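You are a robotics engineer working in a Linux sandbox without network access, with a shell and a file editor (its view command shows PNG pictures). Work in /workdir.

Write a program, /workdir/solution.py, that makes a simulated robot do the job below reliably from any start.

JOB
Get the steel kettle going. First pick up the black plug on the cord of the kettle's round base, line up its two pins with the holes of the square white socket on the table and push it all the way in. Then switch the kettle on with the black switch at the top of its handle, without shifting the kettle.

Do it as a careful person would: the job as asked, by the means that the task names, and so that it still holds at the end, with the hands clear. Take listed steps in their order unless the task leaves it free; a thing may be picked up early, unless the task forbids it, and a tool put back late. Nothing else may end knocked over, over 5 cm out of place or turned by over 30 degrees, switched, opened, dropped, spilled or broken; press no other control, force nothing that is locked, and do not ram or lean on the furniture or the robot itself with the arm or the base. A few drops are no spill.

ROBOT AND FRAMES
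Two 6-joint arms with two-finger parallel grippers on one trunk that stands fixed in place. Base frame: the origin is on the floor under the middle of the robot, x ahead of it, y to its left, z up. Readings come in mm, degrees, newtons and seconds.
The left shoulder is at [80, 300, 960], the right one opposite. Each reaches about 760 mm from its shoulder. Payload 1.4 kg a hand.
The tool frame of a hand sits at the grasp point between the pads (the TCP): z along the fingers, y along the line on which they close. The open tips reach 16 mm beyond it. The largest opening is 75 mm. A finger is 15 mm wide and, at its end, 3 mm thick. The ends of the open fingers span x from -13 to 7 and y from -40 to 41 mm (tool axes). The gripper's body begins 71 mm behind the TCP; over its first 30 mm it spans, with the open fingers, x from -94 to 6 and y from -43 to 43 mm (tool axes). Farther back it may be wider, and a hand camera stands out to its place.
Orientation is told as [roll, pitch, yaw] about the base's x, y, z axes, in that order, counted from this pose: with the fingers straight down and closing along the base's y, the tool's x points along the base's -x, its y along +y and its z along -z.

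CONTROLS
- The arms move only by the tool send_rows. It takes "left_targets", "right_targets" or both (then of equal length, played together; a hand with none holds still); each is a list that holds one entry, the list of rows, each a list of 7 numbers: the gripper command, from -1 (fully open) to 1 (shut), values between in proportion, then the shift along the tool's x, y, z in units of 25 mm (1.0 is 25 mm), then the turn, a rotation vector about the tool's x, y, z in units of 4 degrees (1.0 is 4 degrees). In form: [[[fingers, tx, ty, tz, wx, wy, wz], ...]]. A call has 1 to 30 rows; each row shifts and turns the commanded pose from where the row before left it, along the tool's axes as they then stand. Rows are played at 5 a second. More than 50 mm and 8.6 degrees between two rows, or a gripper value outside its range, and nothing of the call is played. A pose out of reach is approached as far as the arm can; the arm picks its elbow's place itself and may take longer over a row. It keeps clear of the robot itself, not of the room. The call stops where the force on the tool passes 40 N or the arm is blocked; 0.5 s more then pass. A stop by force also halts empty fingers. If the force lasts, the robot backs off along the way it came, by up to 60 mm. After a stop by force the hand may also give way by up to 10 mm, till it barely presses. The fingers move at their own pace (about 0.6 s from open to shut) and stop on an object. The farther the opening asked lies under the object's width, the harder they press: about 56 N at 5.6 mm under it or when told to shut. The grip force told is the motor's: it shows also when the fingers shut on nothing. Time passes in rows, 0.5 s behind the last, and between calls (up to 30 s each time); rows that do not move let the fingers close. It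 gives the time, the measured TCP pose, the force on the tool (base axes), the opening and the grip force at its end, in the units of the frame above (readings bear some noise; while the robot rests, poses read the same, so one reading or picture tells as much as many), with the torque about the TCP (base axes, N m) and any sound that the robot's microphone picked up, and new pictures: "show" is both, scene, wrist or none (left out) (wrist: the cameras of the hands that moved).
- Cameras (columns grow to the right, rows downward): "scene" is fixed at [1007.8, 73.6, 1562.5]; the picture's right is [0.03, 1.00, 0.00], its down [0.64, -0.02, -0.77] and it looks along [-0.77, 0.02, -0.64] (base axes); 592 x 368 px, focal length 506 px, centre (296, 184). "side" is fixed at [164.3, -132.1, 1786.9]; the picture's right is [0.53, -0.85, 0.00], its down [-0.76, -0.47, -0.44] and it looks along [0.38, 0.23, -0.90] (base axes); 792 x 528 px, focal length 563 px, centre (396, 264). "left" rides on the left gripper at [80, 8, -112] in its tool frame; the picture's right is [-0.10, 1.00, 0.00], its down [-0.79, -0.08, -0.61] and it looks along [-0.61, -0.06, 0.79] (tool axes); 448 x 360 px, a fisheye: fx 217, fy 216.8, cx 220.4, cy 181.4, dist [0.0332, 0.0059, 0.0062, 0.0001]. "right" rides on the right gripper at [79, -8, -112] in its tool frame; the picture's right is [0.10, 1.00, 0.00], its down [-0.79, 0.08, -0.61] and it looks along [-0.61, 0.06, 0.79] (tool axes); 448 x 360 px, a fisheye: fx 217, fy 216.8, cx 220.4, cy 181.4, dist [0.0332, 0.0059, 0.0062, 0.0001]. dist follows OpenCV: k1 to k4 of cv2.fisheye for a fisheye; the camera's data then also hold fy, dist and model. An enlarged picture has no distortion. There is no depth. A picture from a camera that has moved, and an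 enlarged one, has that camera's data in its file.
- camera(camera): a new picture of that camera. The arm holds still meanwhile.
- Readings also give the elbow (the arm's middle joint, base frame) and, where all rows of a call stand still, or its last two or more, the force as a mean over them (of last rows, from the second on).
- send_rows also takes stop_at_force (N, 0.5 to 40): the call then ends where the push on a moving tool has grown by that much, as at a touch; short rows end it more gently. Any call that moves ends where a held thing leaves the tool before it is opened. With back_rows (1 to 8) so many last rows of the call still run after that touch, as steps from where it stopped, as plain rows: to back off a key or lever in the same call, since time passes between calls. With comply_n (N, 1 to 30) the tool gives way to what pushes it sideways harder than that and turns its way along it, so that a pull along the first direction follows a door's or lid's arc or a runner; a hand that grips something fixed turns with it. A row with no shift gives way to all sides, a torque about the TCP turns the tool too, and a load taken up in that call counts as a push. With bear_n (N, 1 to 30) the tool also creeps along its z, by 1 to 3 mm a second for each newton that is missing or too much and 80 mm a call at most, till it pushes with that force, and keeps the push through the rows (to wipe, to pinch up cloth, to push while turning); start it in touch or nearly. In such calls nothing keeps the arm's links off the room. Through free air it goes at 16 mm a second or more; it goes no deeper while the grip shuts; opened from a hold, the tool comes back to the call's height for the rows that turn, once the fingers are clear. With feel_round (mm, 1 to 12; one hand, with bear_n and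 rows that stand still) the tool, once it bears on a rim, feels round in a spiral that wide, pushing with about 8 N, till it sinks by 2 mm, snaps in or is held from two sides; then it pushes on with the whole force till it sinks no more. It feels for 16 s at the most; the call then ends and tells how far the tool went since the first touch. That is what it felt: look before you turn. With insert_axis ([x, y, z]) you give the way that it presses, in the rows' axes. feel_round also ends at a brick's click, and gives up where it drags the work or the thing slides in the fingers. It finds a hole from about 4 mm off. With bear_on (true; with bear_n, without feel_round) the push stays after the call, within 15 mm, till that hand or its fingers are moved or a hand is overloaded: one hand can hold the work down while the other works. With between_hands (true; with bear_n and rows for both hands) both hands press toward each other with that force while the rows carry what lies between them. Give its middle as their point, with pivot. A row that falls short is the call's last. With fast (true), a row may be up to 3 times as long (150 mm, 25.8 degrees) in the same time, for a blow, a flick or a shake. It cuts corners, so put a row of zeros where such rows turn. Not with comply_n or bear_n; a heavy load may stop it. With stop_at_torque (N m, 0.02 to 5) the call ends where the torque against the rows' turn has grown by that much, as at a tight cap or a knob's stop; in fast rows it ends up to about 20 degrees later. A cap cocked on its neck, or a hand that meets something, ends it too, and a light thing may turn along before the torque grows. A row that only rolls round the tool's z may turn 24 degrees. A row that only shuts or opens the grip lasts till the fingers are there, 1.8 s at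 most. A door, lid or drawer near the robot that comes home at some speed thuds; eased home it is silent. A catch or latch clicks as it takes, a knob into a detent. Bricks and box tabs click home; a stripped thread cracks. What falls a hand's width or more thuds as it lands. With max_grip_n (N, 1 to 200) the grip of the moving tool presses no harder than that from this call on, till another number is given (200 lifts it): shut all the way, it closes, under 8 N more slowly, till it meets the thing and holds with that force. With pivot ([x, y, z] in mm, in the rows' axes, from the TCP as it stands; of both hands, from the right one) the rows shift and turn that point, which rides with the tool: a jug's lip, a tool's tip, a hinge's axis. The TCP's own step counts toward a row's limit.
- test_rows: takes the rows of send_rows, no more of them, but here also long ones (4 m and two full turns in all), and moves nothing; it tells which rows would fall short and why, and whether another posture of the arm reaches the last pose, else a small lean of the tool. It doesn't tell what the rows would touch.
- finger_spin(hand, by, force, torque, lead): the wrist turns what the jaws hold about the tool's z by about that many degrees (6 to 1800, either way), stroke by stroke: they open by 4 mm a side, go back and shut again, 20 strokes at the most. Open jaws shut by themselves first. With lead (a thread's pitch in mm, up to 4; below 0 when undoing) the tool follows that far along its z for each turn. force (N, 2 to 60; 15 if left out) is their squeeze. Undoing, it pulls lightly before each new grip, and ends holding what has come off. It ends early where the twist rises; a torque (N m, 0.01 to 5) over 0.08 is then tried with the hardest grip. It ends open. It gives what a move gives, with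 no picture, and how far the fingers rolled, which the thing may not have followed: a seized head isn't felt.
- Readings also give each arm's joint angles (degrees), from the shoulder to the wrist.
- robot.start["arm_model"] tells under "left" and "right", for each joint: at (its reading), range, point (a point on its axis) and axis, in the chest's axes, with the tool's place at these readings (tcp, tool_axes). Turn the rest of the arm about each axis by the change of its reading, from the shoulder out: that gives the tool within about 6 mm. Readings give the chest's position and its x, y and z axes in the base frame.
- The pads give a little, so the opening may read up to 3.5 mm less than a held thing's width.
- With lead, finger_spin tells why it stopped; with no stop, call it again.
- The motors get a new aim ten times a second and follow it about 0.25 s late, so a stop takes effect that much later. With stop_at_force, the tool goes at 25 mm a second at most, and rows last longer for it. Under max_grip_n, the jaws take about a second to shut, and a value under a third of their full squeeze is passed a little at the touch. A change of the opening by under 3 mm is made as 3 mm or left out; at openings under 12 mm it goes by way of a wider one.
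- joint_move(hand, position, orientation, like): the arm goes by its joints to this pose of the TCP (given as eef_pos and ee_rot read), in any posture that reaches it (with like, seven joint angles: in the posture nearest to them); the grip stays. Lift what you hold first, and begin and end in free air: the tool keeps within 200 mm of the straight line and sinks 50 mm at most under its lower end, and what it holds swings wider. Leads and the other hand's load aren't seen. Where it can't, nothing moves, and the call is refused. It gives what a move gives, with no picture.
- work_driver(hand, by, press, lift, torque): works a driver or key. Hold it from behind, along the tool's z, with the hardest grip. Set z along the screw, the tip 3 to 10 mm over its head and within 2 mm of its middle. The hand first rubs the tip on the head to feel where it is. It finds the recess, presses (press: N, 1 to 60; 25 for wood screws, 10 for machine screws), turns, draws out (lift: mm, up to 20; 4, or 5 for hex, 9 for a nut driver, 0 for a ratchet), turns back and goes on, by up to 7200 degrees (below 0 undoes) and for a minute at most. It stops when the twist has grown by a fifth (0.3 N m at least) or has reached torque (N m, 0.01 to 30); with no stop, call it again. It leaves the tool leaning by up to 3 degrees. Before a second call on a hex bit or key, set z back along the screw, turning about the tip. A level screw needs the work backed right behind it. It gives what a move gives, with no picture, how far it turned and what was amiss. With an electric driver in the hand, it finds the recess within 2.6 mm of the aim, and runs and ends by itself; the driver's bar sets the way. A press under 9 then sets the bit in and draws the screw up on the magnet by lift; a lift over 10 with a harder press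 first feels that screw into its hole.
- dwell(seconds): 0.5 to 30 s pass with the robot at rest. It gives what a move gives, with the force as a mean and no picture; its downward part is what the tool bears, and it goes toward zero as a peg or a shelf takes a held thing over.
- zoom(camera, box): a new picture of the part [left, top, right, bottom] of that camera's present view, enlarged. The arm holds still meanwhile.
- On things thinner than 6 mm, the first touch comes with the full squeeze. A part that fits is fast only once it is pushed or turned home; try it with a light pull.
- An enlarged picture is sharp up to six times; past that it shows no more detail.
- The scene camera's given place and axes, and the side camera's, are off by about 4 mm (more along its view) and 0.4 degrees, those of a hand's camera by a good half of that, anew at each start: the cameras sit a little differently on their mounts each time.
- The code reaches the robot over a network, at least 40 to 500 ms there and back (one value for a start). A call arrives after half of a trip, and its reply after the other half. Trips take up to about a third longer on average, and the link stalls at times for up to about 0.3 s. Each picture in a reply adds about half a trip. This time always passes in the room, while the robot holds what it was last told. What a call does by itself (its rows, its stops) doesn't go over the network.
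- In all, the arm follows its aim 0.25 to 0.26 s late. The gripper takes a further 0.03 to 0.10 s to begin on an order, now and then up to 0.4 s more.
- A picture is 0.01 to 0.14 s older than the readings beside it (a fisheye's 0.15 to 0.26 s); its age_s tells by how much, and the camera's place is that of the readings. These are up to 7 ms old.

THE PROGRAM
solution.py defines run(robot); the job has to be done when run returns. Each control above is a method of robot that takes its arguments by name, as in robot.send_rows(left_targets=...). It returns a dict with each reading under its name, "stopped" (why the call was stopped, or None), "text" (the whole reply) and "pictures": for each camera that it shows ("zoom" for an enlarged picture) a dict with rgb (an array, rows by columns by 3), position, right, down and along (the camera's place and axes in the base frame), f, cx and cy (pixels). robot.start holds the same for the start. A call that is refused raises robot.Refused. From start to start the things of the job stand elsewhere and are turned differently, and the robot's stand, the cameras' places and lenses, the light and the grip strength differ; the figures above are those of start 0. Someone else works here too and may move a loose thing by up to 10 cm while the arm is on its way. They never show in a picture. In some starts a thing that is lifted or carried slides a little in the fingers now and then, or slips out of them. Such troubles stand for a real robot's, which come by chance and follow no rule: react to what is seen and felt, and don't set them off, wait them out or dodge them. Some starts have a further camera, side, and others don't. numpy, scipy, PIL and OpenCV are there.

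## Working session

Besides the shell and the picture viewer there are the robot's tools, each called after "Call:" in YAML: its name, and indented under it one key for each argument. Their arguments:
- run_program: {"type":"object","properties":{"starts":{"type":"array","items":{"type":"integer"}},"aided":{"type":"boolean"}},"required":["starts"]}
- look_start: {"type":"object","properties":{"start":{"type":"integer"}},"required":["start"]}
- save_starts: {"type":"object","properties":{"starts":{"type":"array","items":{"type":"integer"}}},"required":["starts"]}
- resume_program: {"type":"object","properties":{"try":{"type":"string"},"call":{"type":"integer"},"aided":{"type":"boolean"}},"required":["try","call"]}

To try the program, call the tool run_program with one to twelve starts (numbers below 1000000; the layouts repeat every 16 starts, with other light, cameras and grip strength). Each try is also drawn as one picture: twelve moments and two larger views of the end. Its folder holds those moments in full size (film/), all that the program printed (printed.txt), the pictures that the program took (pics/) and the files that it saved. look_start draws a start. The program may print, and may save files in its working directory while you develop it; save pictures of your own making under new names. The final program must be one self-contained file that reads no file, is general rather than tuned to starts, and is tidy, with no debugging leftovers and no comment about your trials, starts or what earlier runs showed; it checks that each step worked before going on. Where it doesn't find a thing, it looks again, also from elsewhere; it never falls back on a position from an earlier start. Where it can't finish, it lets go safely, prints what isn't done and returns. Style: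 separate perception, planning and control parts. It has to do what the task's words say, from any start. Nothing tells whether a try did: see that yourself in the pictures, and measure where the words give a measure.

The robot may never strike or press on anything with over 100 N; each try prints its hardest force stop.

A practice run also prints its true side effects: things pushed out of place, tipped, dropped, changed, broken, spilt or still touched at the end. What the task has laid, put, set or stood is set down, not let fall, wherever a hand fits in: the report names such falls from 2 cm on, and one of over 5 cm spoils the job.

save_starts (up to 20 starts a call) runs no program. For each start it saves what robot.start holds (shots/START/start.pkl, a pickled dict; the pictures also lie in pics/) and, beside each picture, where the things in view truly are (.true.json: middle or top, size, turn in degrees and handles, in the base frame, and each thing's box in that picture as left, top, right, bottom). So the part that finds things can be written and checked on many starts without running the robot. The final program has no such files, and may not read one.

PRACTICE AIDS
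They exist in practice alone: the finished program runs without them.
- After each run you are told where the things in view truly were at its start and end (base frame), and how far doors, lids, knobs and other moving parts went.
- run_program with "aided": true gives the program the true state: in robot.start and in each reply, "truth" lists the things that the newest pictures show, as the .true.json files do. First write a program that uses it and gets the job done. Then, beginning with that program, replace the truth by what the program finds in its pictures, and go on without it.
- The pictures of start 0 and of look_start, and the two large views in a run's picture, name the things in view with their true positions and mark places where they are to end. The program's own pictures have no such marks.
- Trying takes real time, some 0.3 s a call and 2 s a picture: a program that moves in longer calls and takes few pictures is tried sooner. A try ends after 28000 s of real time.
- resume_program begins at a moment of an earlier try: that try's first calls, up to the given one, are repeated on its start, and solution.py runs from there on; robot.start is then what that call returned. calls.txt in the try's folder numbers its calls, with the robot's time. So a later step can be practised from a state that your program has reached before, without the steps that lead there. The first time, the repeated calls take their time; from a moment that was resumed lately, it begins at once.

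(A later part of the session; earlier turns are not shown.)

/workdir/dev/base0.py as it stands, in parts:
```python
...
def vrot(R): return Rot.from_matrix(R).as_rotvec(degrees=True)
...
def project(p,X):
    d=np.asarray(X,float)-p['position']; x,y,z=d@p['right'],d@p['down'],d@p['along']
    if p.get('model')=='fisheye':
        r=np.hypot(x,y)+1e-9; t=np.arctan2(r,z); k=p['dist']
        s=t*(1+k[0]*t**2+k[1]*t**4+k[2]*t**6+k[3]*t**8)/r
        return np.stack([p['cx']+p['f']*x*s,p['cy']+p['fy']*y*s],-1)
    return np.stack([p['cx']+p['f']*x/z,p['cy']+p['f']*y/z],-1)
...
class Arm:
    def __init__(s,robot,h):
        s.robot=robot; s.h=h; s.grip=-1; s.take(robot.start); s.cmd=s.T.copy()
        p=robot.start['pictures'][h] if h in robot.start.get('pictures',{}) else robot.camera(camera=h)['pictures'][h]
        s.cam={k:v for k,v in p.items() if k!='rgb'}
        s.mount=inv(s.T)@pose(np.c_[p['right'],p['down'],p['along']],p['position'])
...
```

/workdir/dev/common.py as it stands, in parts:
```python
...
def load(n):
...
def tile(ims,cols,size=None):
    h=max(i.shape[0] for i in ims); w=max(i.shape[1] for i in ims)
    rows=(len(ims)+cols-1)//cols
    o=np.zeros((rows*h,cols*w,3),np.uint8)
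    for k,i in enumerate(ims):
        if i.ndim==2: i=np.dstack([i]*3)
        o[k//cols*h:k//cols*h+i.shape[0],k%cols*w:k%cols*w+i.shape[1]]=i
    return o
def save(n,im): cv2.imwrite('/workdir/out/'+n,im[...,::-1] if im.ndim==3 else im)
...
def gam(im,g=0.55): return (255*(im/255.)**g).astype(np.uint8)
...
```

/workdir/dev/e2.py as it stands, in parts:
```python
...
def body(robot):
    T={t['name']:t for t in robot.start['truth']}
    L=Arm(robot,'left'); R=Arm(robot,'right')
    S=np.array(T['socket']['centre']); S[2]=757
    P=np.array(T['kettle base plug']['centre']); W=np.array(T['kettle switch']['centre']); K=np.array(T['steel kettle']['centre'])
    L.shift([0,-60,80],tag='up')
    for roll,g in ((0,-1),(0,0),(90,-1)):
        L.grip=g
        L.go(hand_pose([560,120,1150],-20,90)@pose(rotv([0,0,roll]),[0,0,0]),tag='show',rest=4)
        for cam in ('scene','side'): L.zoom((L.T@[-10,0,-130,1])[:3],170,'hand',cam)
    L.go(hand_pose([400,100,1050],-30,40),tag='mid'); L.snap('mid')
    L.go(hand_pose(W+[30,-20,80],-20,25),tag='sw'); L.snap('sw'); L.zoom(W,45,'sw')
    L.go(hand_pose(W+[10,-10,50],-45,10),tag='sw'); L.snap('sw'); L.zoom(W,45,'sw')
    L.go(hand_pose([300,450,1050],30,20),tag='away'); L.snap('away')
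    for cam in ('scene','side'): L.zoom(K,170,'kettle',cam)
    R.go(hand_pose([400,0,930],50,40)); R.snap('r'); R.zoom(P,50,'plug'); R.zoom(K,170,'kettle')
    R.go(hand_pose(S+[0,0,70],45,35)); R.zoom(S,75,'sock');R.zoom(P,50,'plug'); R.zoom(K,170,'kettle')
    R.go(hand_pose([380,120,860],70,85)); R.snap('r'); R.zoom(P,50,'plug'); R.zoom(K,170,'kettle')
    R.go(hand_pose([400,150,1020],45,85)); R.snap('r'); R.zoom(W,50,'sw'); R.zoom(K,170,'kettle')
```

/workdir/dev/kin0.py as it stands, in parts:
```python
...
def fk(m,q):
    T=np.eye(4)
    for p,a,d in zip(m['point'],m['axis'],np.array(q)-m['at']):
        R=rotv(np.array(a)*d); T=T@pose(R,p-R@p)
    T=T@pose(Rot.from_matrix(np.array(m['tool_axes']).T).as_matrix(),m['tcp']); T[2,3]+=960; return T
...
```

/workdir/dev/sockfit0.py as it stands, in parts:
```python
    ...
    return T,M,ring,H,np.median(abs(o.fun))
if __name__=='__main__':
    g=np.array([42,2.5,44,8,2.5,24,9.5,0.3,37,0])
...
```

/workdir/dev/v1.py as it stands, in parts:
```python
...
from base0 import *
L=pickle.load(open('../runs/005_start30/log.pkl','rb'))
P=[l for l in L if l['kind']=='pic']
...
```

View /workdir/out/a.png

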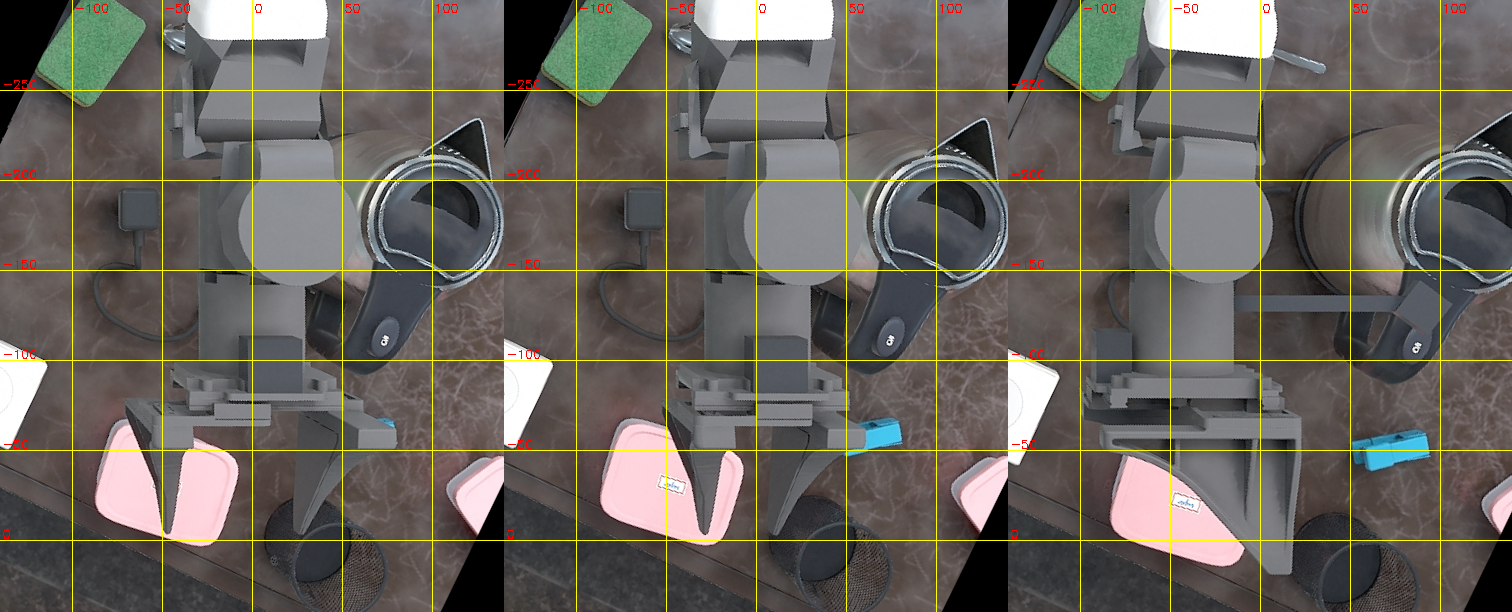

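View /workdir/out/b.png

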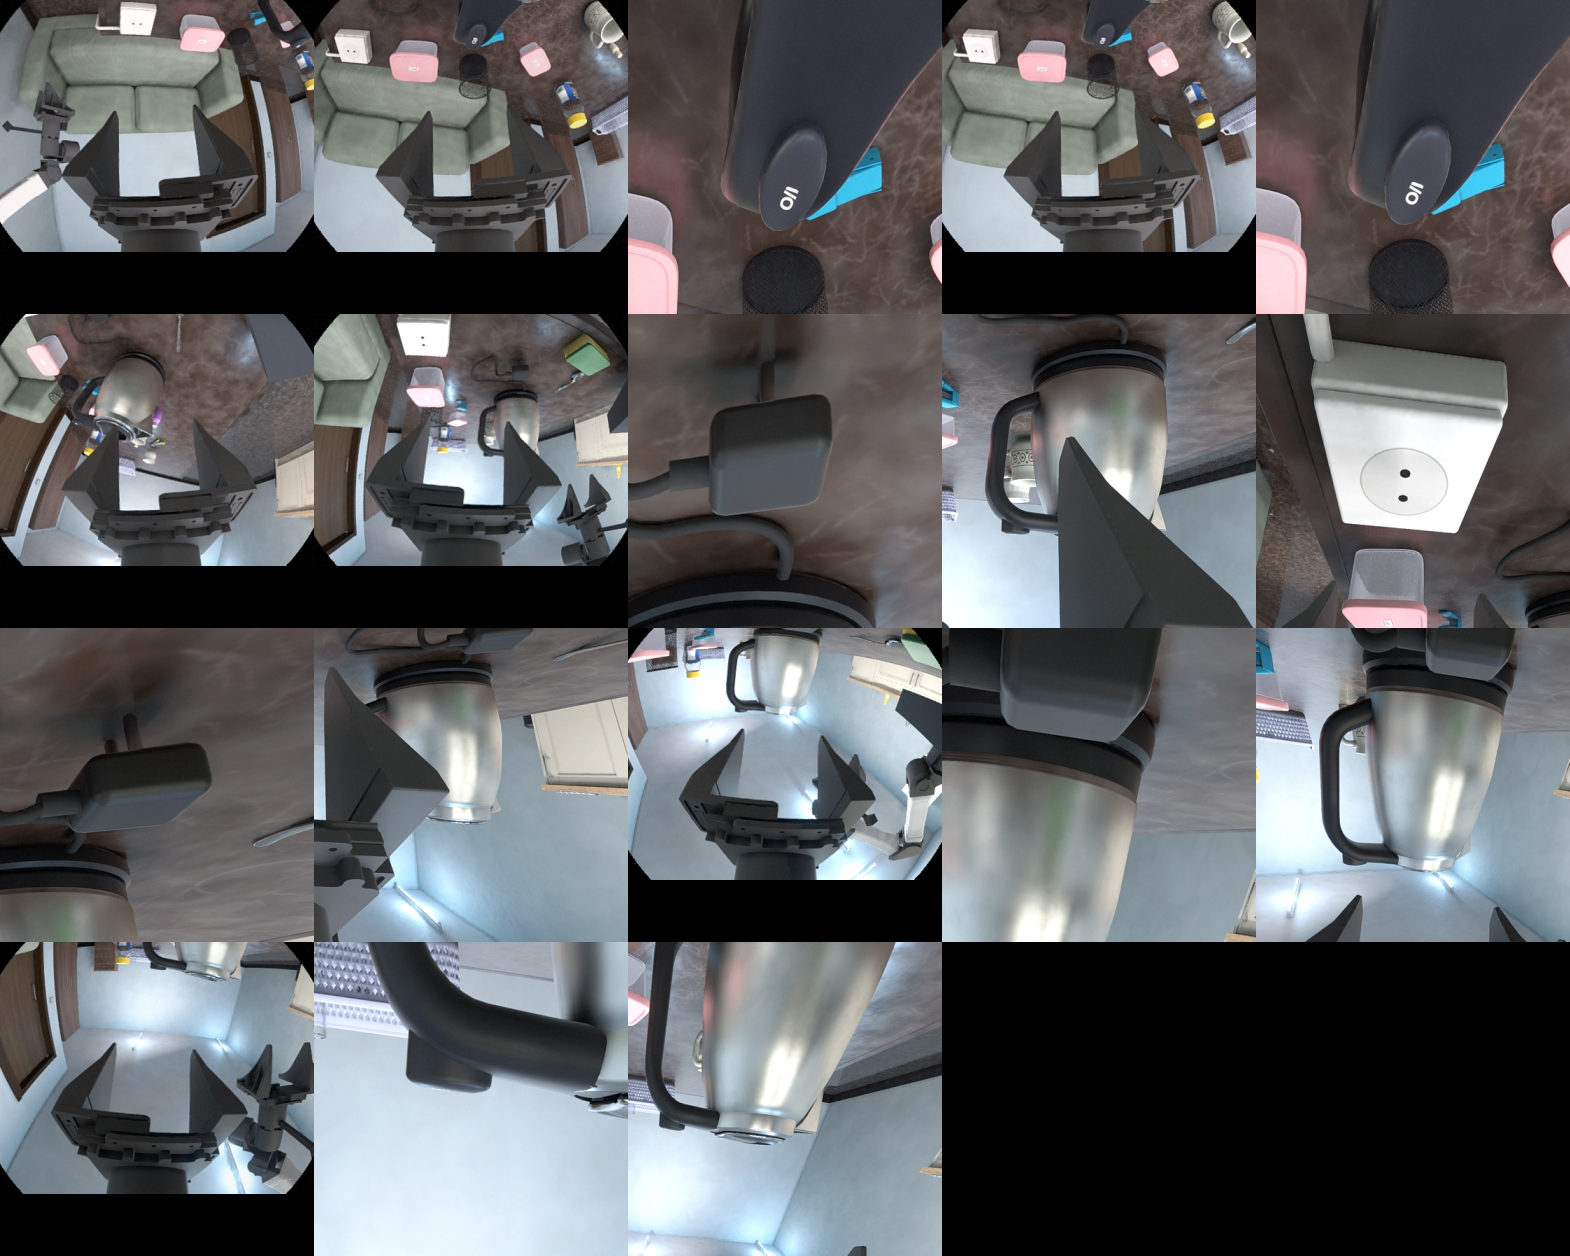

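```bash
cd /workdir/dev; cat > kin1.py <<'E'
from kin0 import *
def ik(m,T,q0):
    f=lambda x:(lambda F:np.r_[(F-T)[:3,3],vrot(F[:3,:3]@T[:3,:3].T)*5])(fk(m,np.insert(x,2,0)))
    return least_squares(f,np.delete(q0,2)).x
for n in (4,30):
    m=load(n)[0]['arm_model']['left']; prev=None; k=0
    for l in pickle.load(open(f'../runs/004_start{n}/log.pkl','rb')):
        if l['kind']!='move': continue
        qc=ik(m,l['cmd'],l['q']); q=ik(m,l['T'],l['q']); k+=1
        if prev is not None and (k<16 or (n==4 and k%2==0)) and l['tag']!='zero': print(n,l['tag'],'moved',(q-prev).round(1),'cmd-q',qc-q)
        prev=q
E
python3 kin1.py
```

```text
4 up moved [ 11.8  -2.1 -15.4  18.1  -0.2  11.6] cmd-q [ 0.03 -0.33 -0.51  0.33 -0.    0.23]
4 mid moved [ 24.8   8.7 -10.2  -9.3  -0.4  -9.5] cmd-q [ 0.16  0.24 -0.13 -0.7   0.36 -0.34]
4 over moved [  3.1  25.7  -9.6 -41.2  -2.6  -5.9] cmd-q [ 0.06  0.68 -0.38 -0.66 -0.54 -0.43]
4 v moved [ 0.   3.4  3.  -7.3 -0.  -0. ] cmd-q [ 0.05  0.83  0.24 -0.53 -0.52 -0.4 ]
4 v moved [ -0.4  -4.2  19.9 -29.1  -1.8   0.3] cmd-q [-0.1  -0.79  0.18 -0.38 -0.22 -0.05]
4 v moved [  3.2   3.5 -12.7  18.7  15.1  16.8] cmd-q [ 0.19  0.65 -0.44  0.42  0.45  0.57]
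4 v moved [ -5.8   1.   -2.5   3.6 -28.4 -35.5] cmd-q [-0.12  0.81 -0.64  0.62 -0.24 -0.26]
4 v moved [ 2.8 -2.1 -6.3 21.5 15.3 17.1] cmd-q [ 0.05 -0.92 -0.37  0.48  0.03  0.27]
4 v moved [  5.3   2.3   2.  -15.8  16.9   5. ] cmd-q [ 0.12  0.99 -0.14 -0.3   0.33  0.19]
4 v moved [-10.1   2.4  -4.3   4.8 -35.2  -8.5] cmd-q [-0.08  0.72 -0.34  0.24 -0.17 -0.31]
4 v moved [ 4.8 -0.6  4.9 -6.6 17.   4.1] cmd-q [ 0.18  0.03  0.21 -0.09  0.53  0.3 ]
4 step0 moved [-0.  0.  0. -0. -0. -0.] cmd-q [ 0.08  0.25 -0.22  0.13  0.47  0.22]
4 step0 moved [-0.   0.  -0.3 -0.1  0.1  0. ] cmd-q [-0.02  0.65 -0.56  0.48  0.3   0.03]
4 step0 moved [-0.1  0.3 -0.8  0.4 -0.  -0. ] cmd-q [-0.14  0.75 -0.55  0.49  0.18 -0.15]
4 step0 moved [ 0. -0.  0. -0.  0.  0.] cmd-q [-0.05  0.51 -0.06  0.34  0.18 -0.17]
4 step0 moved [ 0.1 -0.1  0.6 -0.2  0.1  0. ] cmd-q [0.06 0.15 0.21 0.12 0.28 0.02]
4 step0 moved [ 0.1 -0.1  0.4 -0.2  0.1  0.1] cmd-q [ 0.18 -0.28  0.25 -0.21  0.39  0.16]
4 step1 moved [-0.  -0.   0.4 -0.1 -0.  -0. ] cmd-q [ 0.23 -0.69  0.23 -0.19  0.48  0.23]
4 step1 moved [-0.1 -0.2  0.5 -0.3  0.1  0.1] cmd-q [ 0.09 -0.91  0.19 -0.1   0.27 -0.04]
4 step1 moved [-0.1 -0.  -0.1  0.1 -0.  -0. ] cmd-q [-0.02 -1.07  0.53 -0.38  0.14 -0.21]
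4 step1 moved [ 0.1  0.  -0.  -0.   0.   0.1] cmd-q [-0.02 -0.98  0.09 -0.02  0.14 -0.21]
4 step1 moved [ 0.1  0.1 -0.1  0.  -0.  -0. ] cmd-q [ 0.12 -0.57 -0.62  0.26  0.33  0.07]
4 step1 moved [ 0.1 -0.  -0.1 -0.1 -0.  -0. ] cmd-q [ 0.29 -0.21 -1.04  0.5   0.5   0.28]
4 step2 moved [ 0.1  0.  -0.3  0.2  0.   0.1] cmd-q [ 0.17 -0.2  -0.65  0.6   0.54  0.24]
4 step2 moved [-0.  -0.   0.1  0.1 -0.  -0. ] cmd-q [ 0.25 -0.51 -0.54  0.7   0.57  0.31]
4 step2 moved [-0.   0.  -0.1  0.3  0.  -0. ] cmd-q [ 0.21 -0.84 -0.71  0.7   0.51  0.3 ]
4 step2 moved [-0.  -0.  -0.   0.   0.1  0.1] cmd-q [ 0.16 -0.72 -0.54  0.43  0.42  0.18]
4 step2 moved [ 0.   0.  -0.1  0.   0.   0. ] cmd-q [ 0.15 -0.44 -0.34 -0.06  0.42  0.17]
4 step2 moved [-0.   0.   0.1 -0.4 -0.1 -0.1] cmd-q [ 0.18 -0.17 -0.2  -0.08  0.52  0.26]
30 up moved [ 11.3  -2.5 -15.1  18.4  -0.1  11.2] cmd-q [ 0.38 -0.15 -0.62 -0.02  0.15  0.58]
30 mid moved [ 25.    8.7 -11.   -8.1   0.5  -9. ] cmd-q [-0.11  0.39 -0.29 -0.39  0.22 -0.51]
30 over moved [ -2.7  27.8 -13.2 -39.2  -6.2 -10.9] cmd-q [-0.31  0.48 -0.   -0.62 -0.38 -0.49]
30 v moved [ 0.1  3.   3.3 -7.  -0.1 -0. ] cmd-q [-0.38  0.85  0.42 -0.71 -0.29 -0.45]
30 v moved [ -1.1  -4.4  20.1 -29.1  -3.    0.6] cmd-q [-0.26 -0.86  0.45 -0.58 -0.24  0.25]
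30 v moved [  3.5   2.7 -10.5  16.2  16.2  16.6] cmd-q [ 0.02  0.87 -1.04  0.74  0.35  0.46]
30 v moved [ -5.7   2.5  -6.    8.2 -28.  -35.9] cmd-q [-0.25  0.88 -0.75  0.52 -0.28 -0.27]
30 v moved [ 2.5 -2.8 -4.2 18.7 15.8 16.4] cmd-q [ 0.12 -0.62 -1.27  0.89  0.39  0.46]
30 v moved [  5.3   1.5   3.3 -18.1  16.1   5.2] cmd-q [ 0.32  0.8   0.12 -0.29  0.6   0.72]
30 v moved [ -9.5   4.7  -8.9  10.3 -34.1  -8.3] cmd-q [-0.2   0.74 -0.62  0.5  -0.49 -0.31]
30 v moved [ 4.6 -1.2  7.8 -9.5 16.7  4.6] cmd-q [ 0.01 -0.7  -0.2   0.06  0.13  0.19]
```

```bash
cd /workdir/dev; cat > v2.py <<'E'
from common import *
from base0 import *
def plane(p,o,a,b,ra,rb,s,g=50):
    A,B=np.meshgrid(np.arange(*ra,1/s),np.arange(*rb,1/s)); X=np.array(o)+A[...,None]*np.array(a)+B[...,None]*np.array(b)
    uv=project(p,X).astype(np.float32)-.5; im=gam(cv2.remap(p['rgb'],uv[...,0],uv[...,1],1),.7)
    for v in range(-1000,1000,g):
        x=int((v-ra[0])*s); y=int((v-rb[0])*s)
        if 0<=x<im.shape[1]: im[::3,x]=(255,255,0); cv2.putText(im,str(v),(x+2,12),0,.35,(255,0,0))
        if 0<=y<im.shape[0]: im[y,::3]=(255,255,0); cv2.putText(im,str(v),(2,y-2),0,.35,(255,0,0))
    return im
if __name__=='__main__':
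  ims=[plane(load(2)[0]['pictures']['scene'],(0,0,893),(0,1,0),(1,0,0),(-450,450),(-200,300),.6,100),
     plane(load(27)[0]['pictures']['scene'],(150,0,893),(0,1,0),(0,0,-1),(-450,450),(-200,300),.6,100)]
  s,T=load(9); B=np.r_[T['kettle base']['centre'][:2],720]
  L=pickle.load(open('../runs/005_start30/log.pkl','rb')); P=[l for l in L if l['kind']=='pic']; B=(474,375,720)
  ims+=[plane(P[i]['pic'],B,(.707,-.707,0),(0,0,-1),(-130,170),(-240,20),1.8,25) for i in (22,25)]
  save('a.png',np.vstack([tile(ims[:2],2)[:,:1080],tile(ims[2:],2)[:,:1080]]))
E
python3 v2.py
```

```text
(no output)
```

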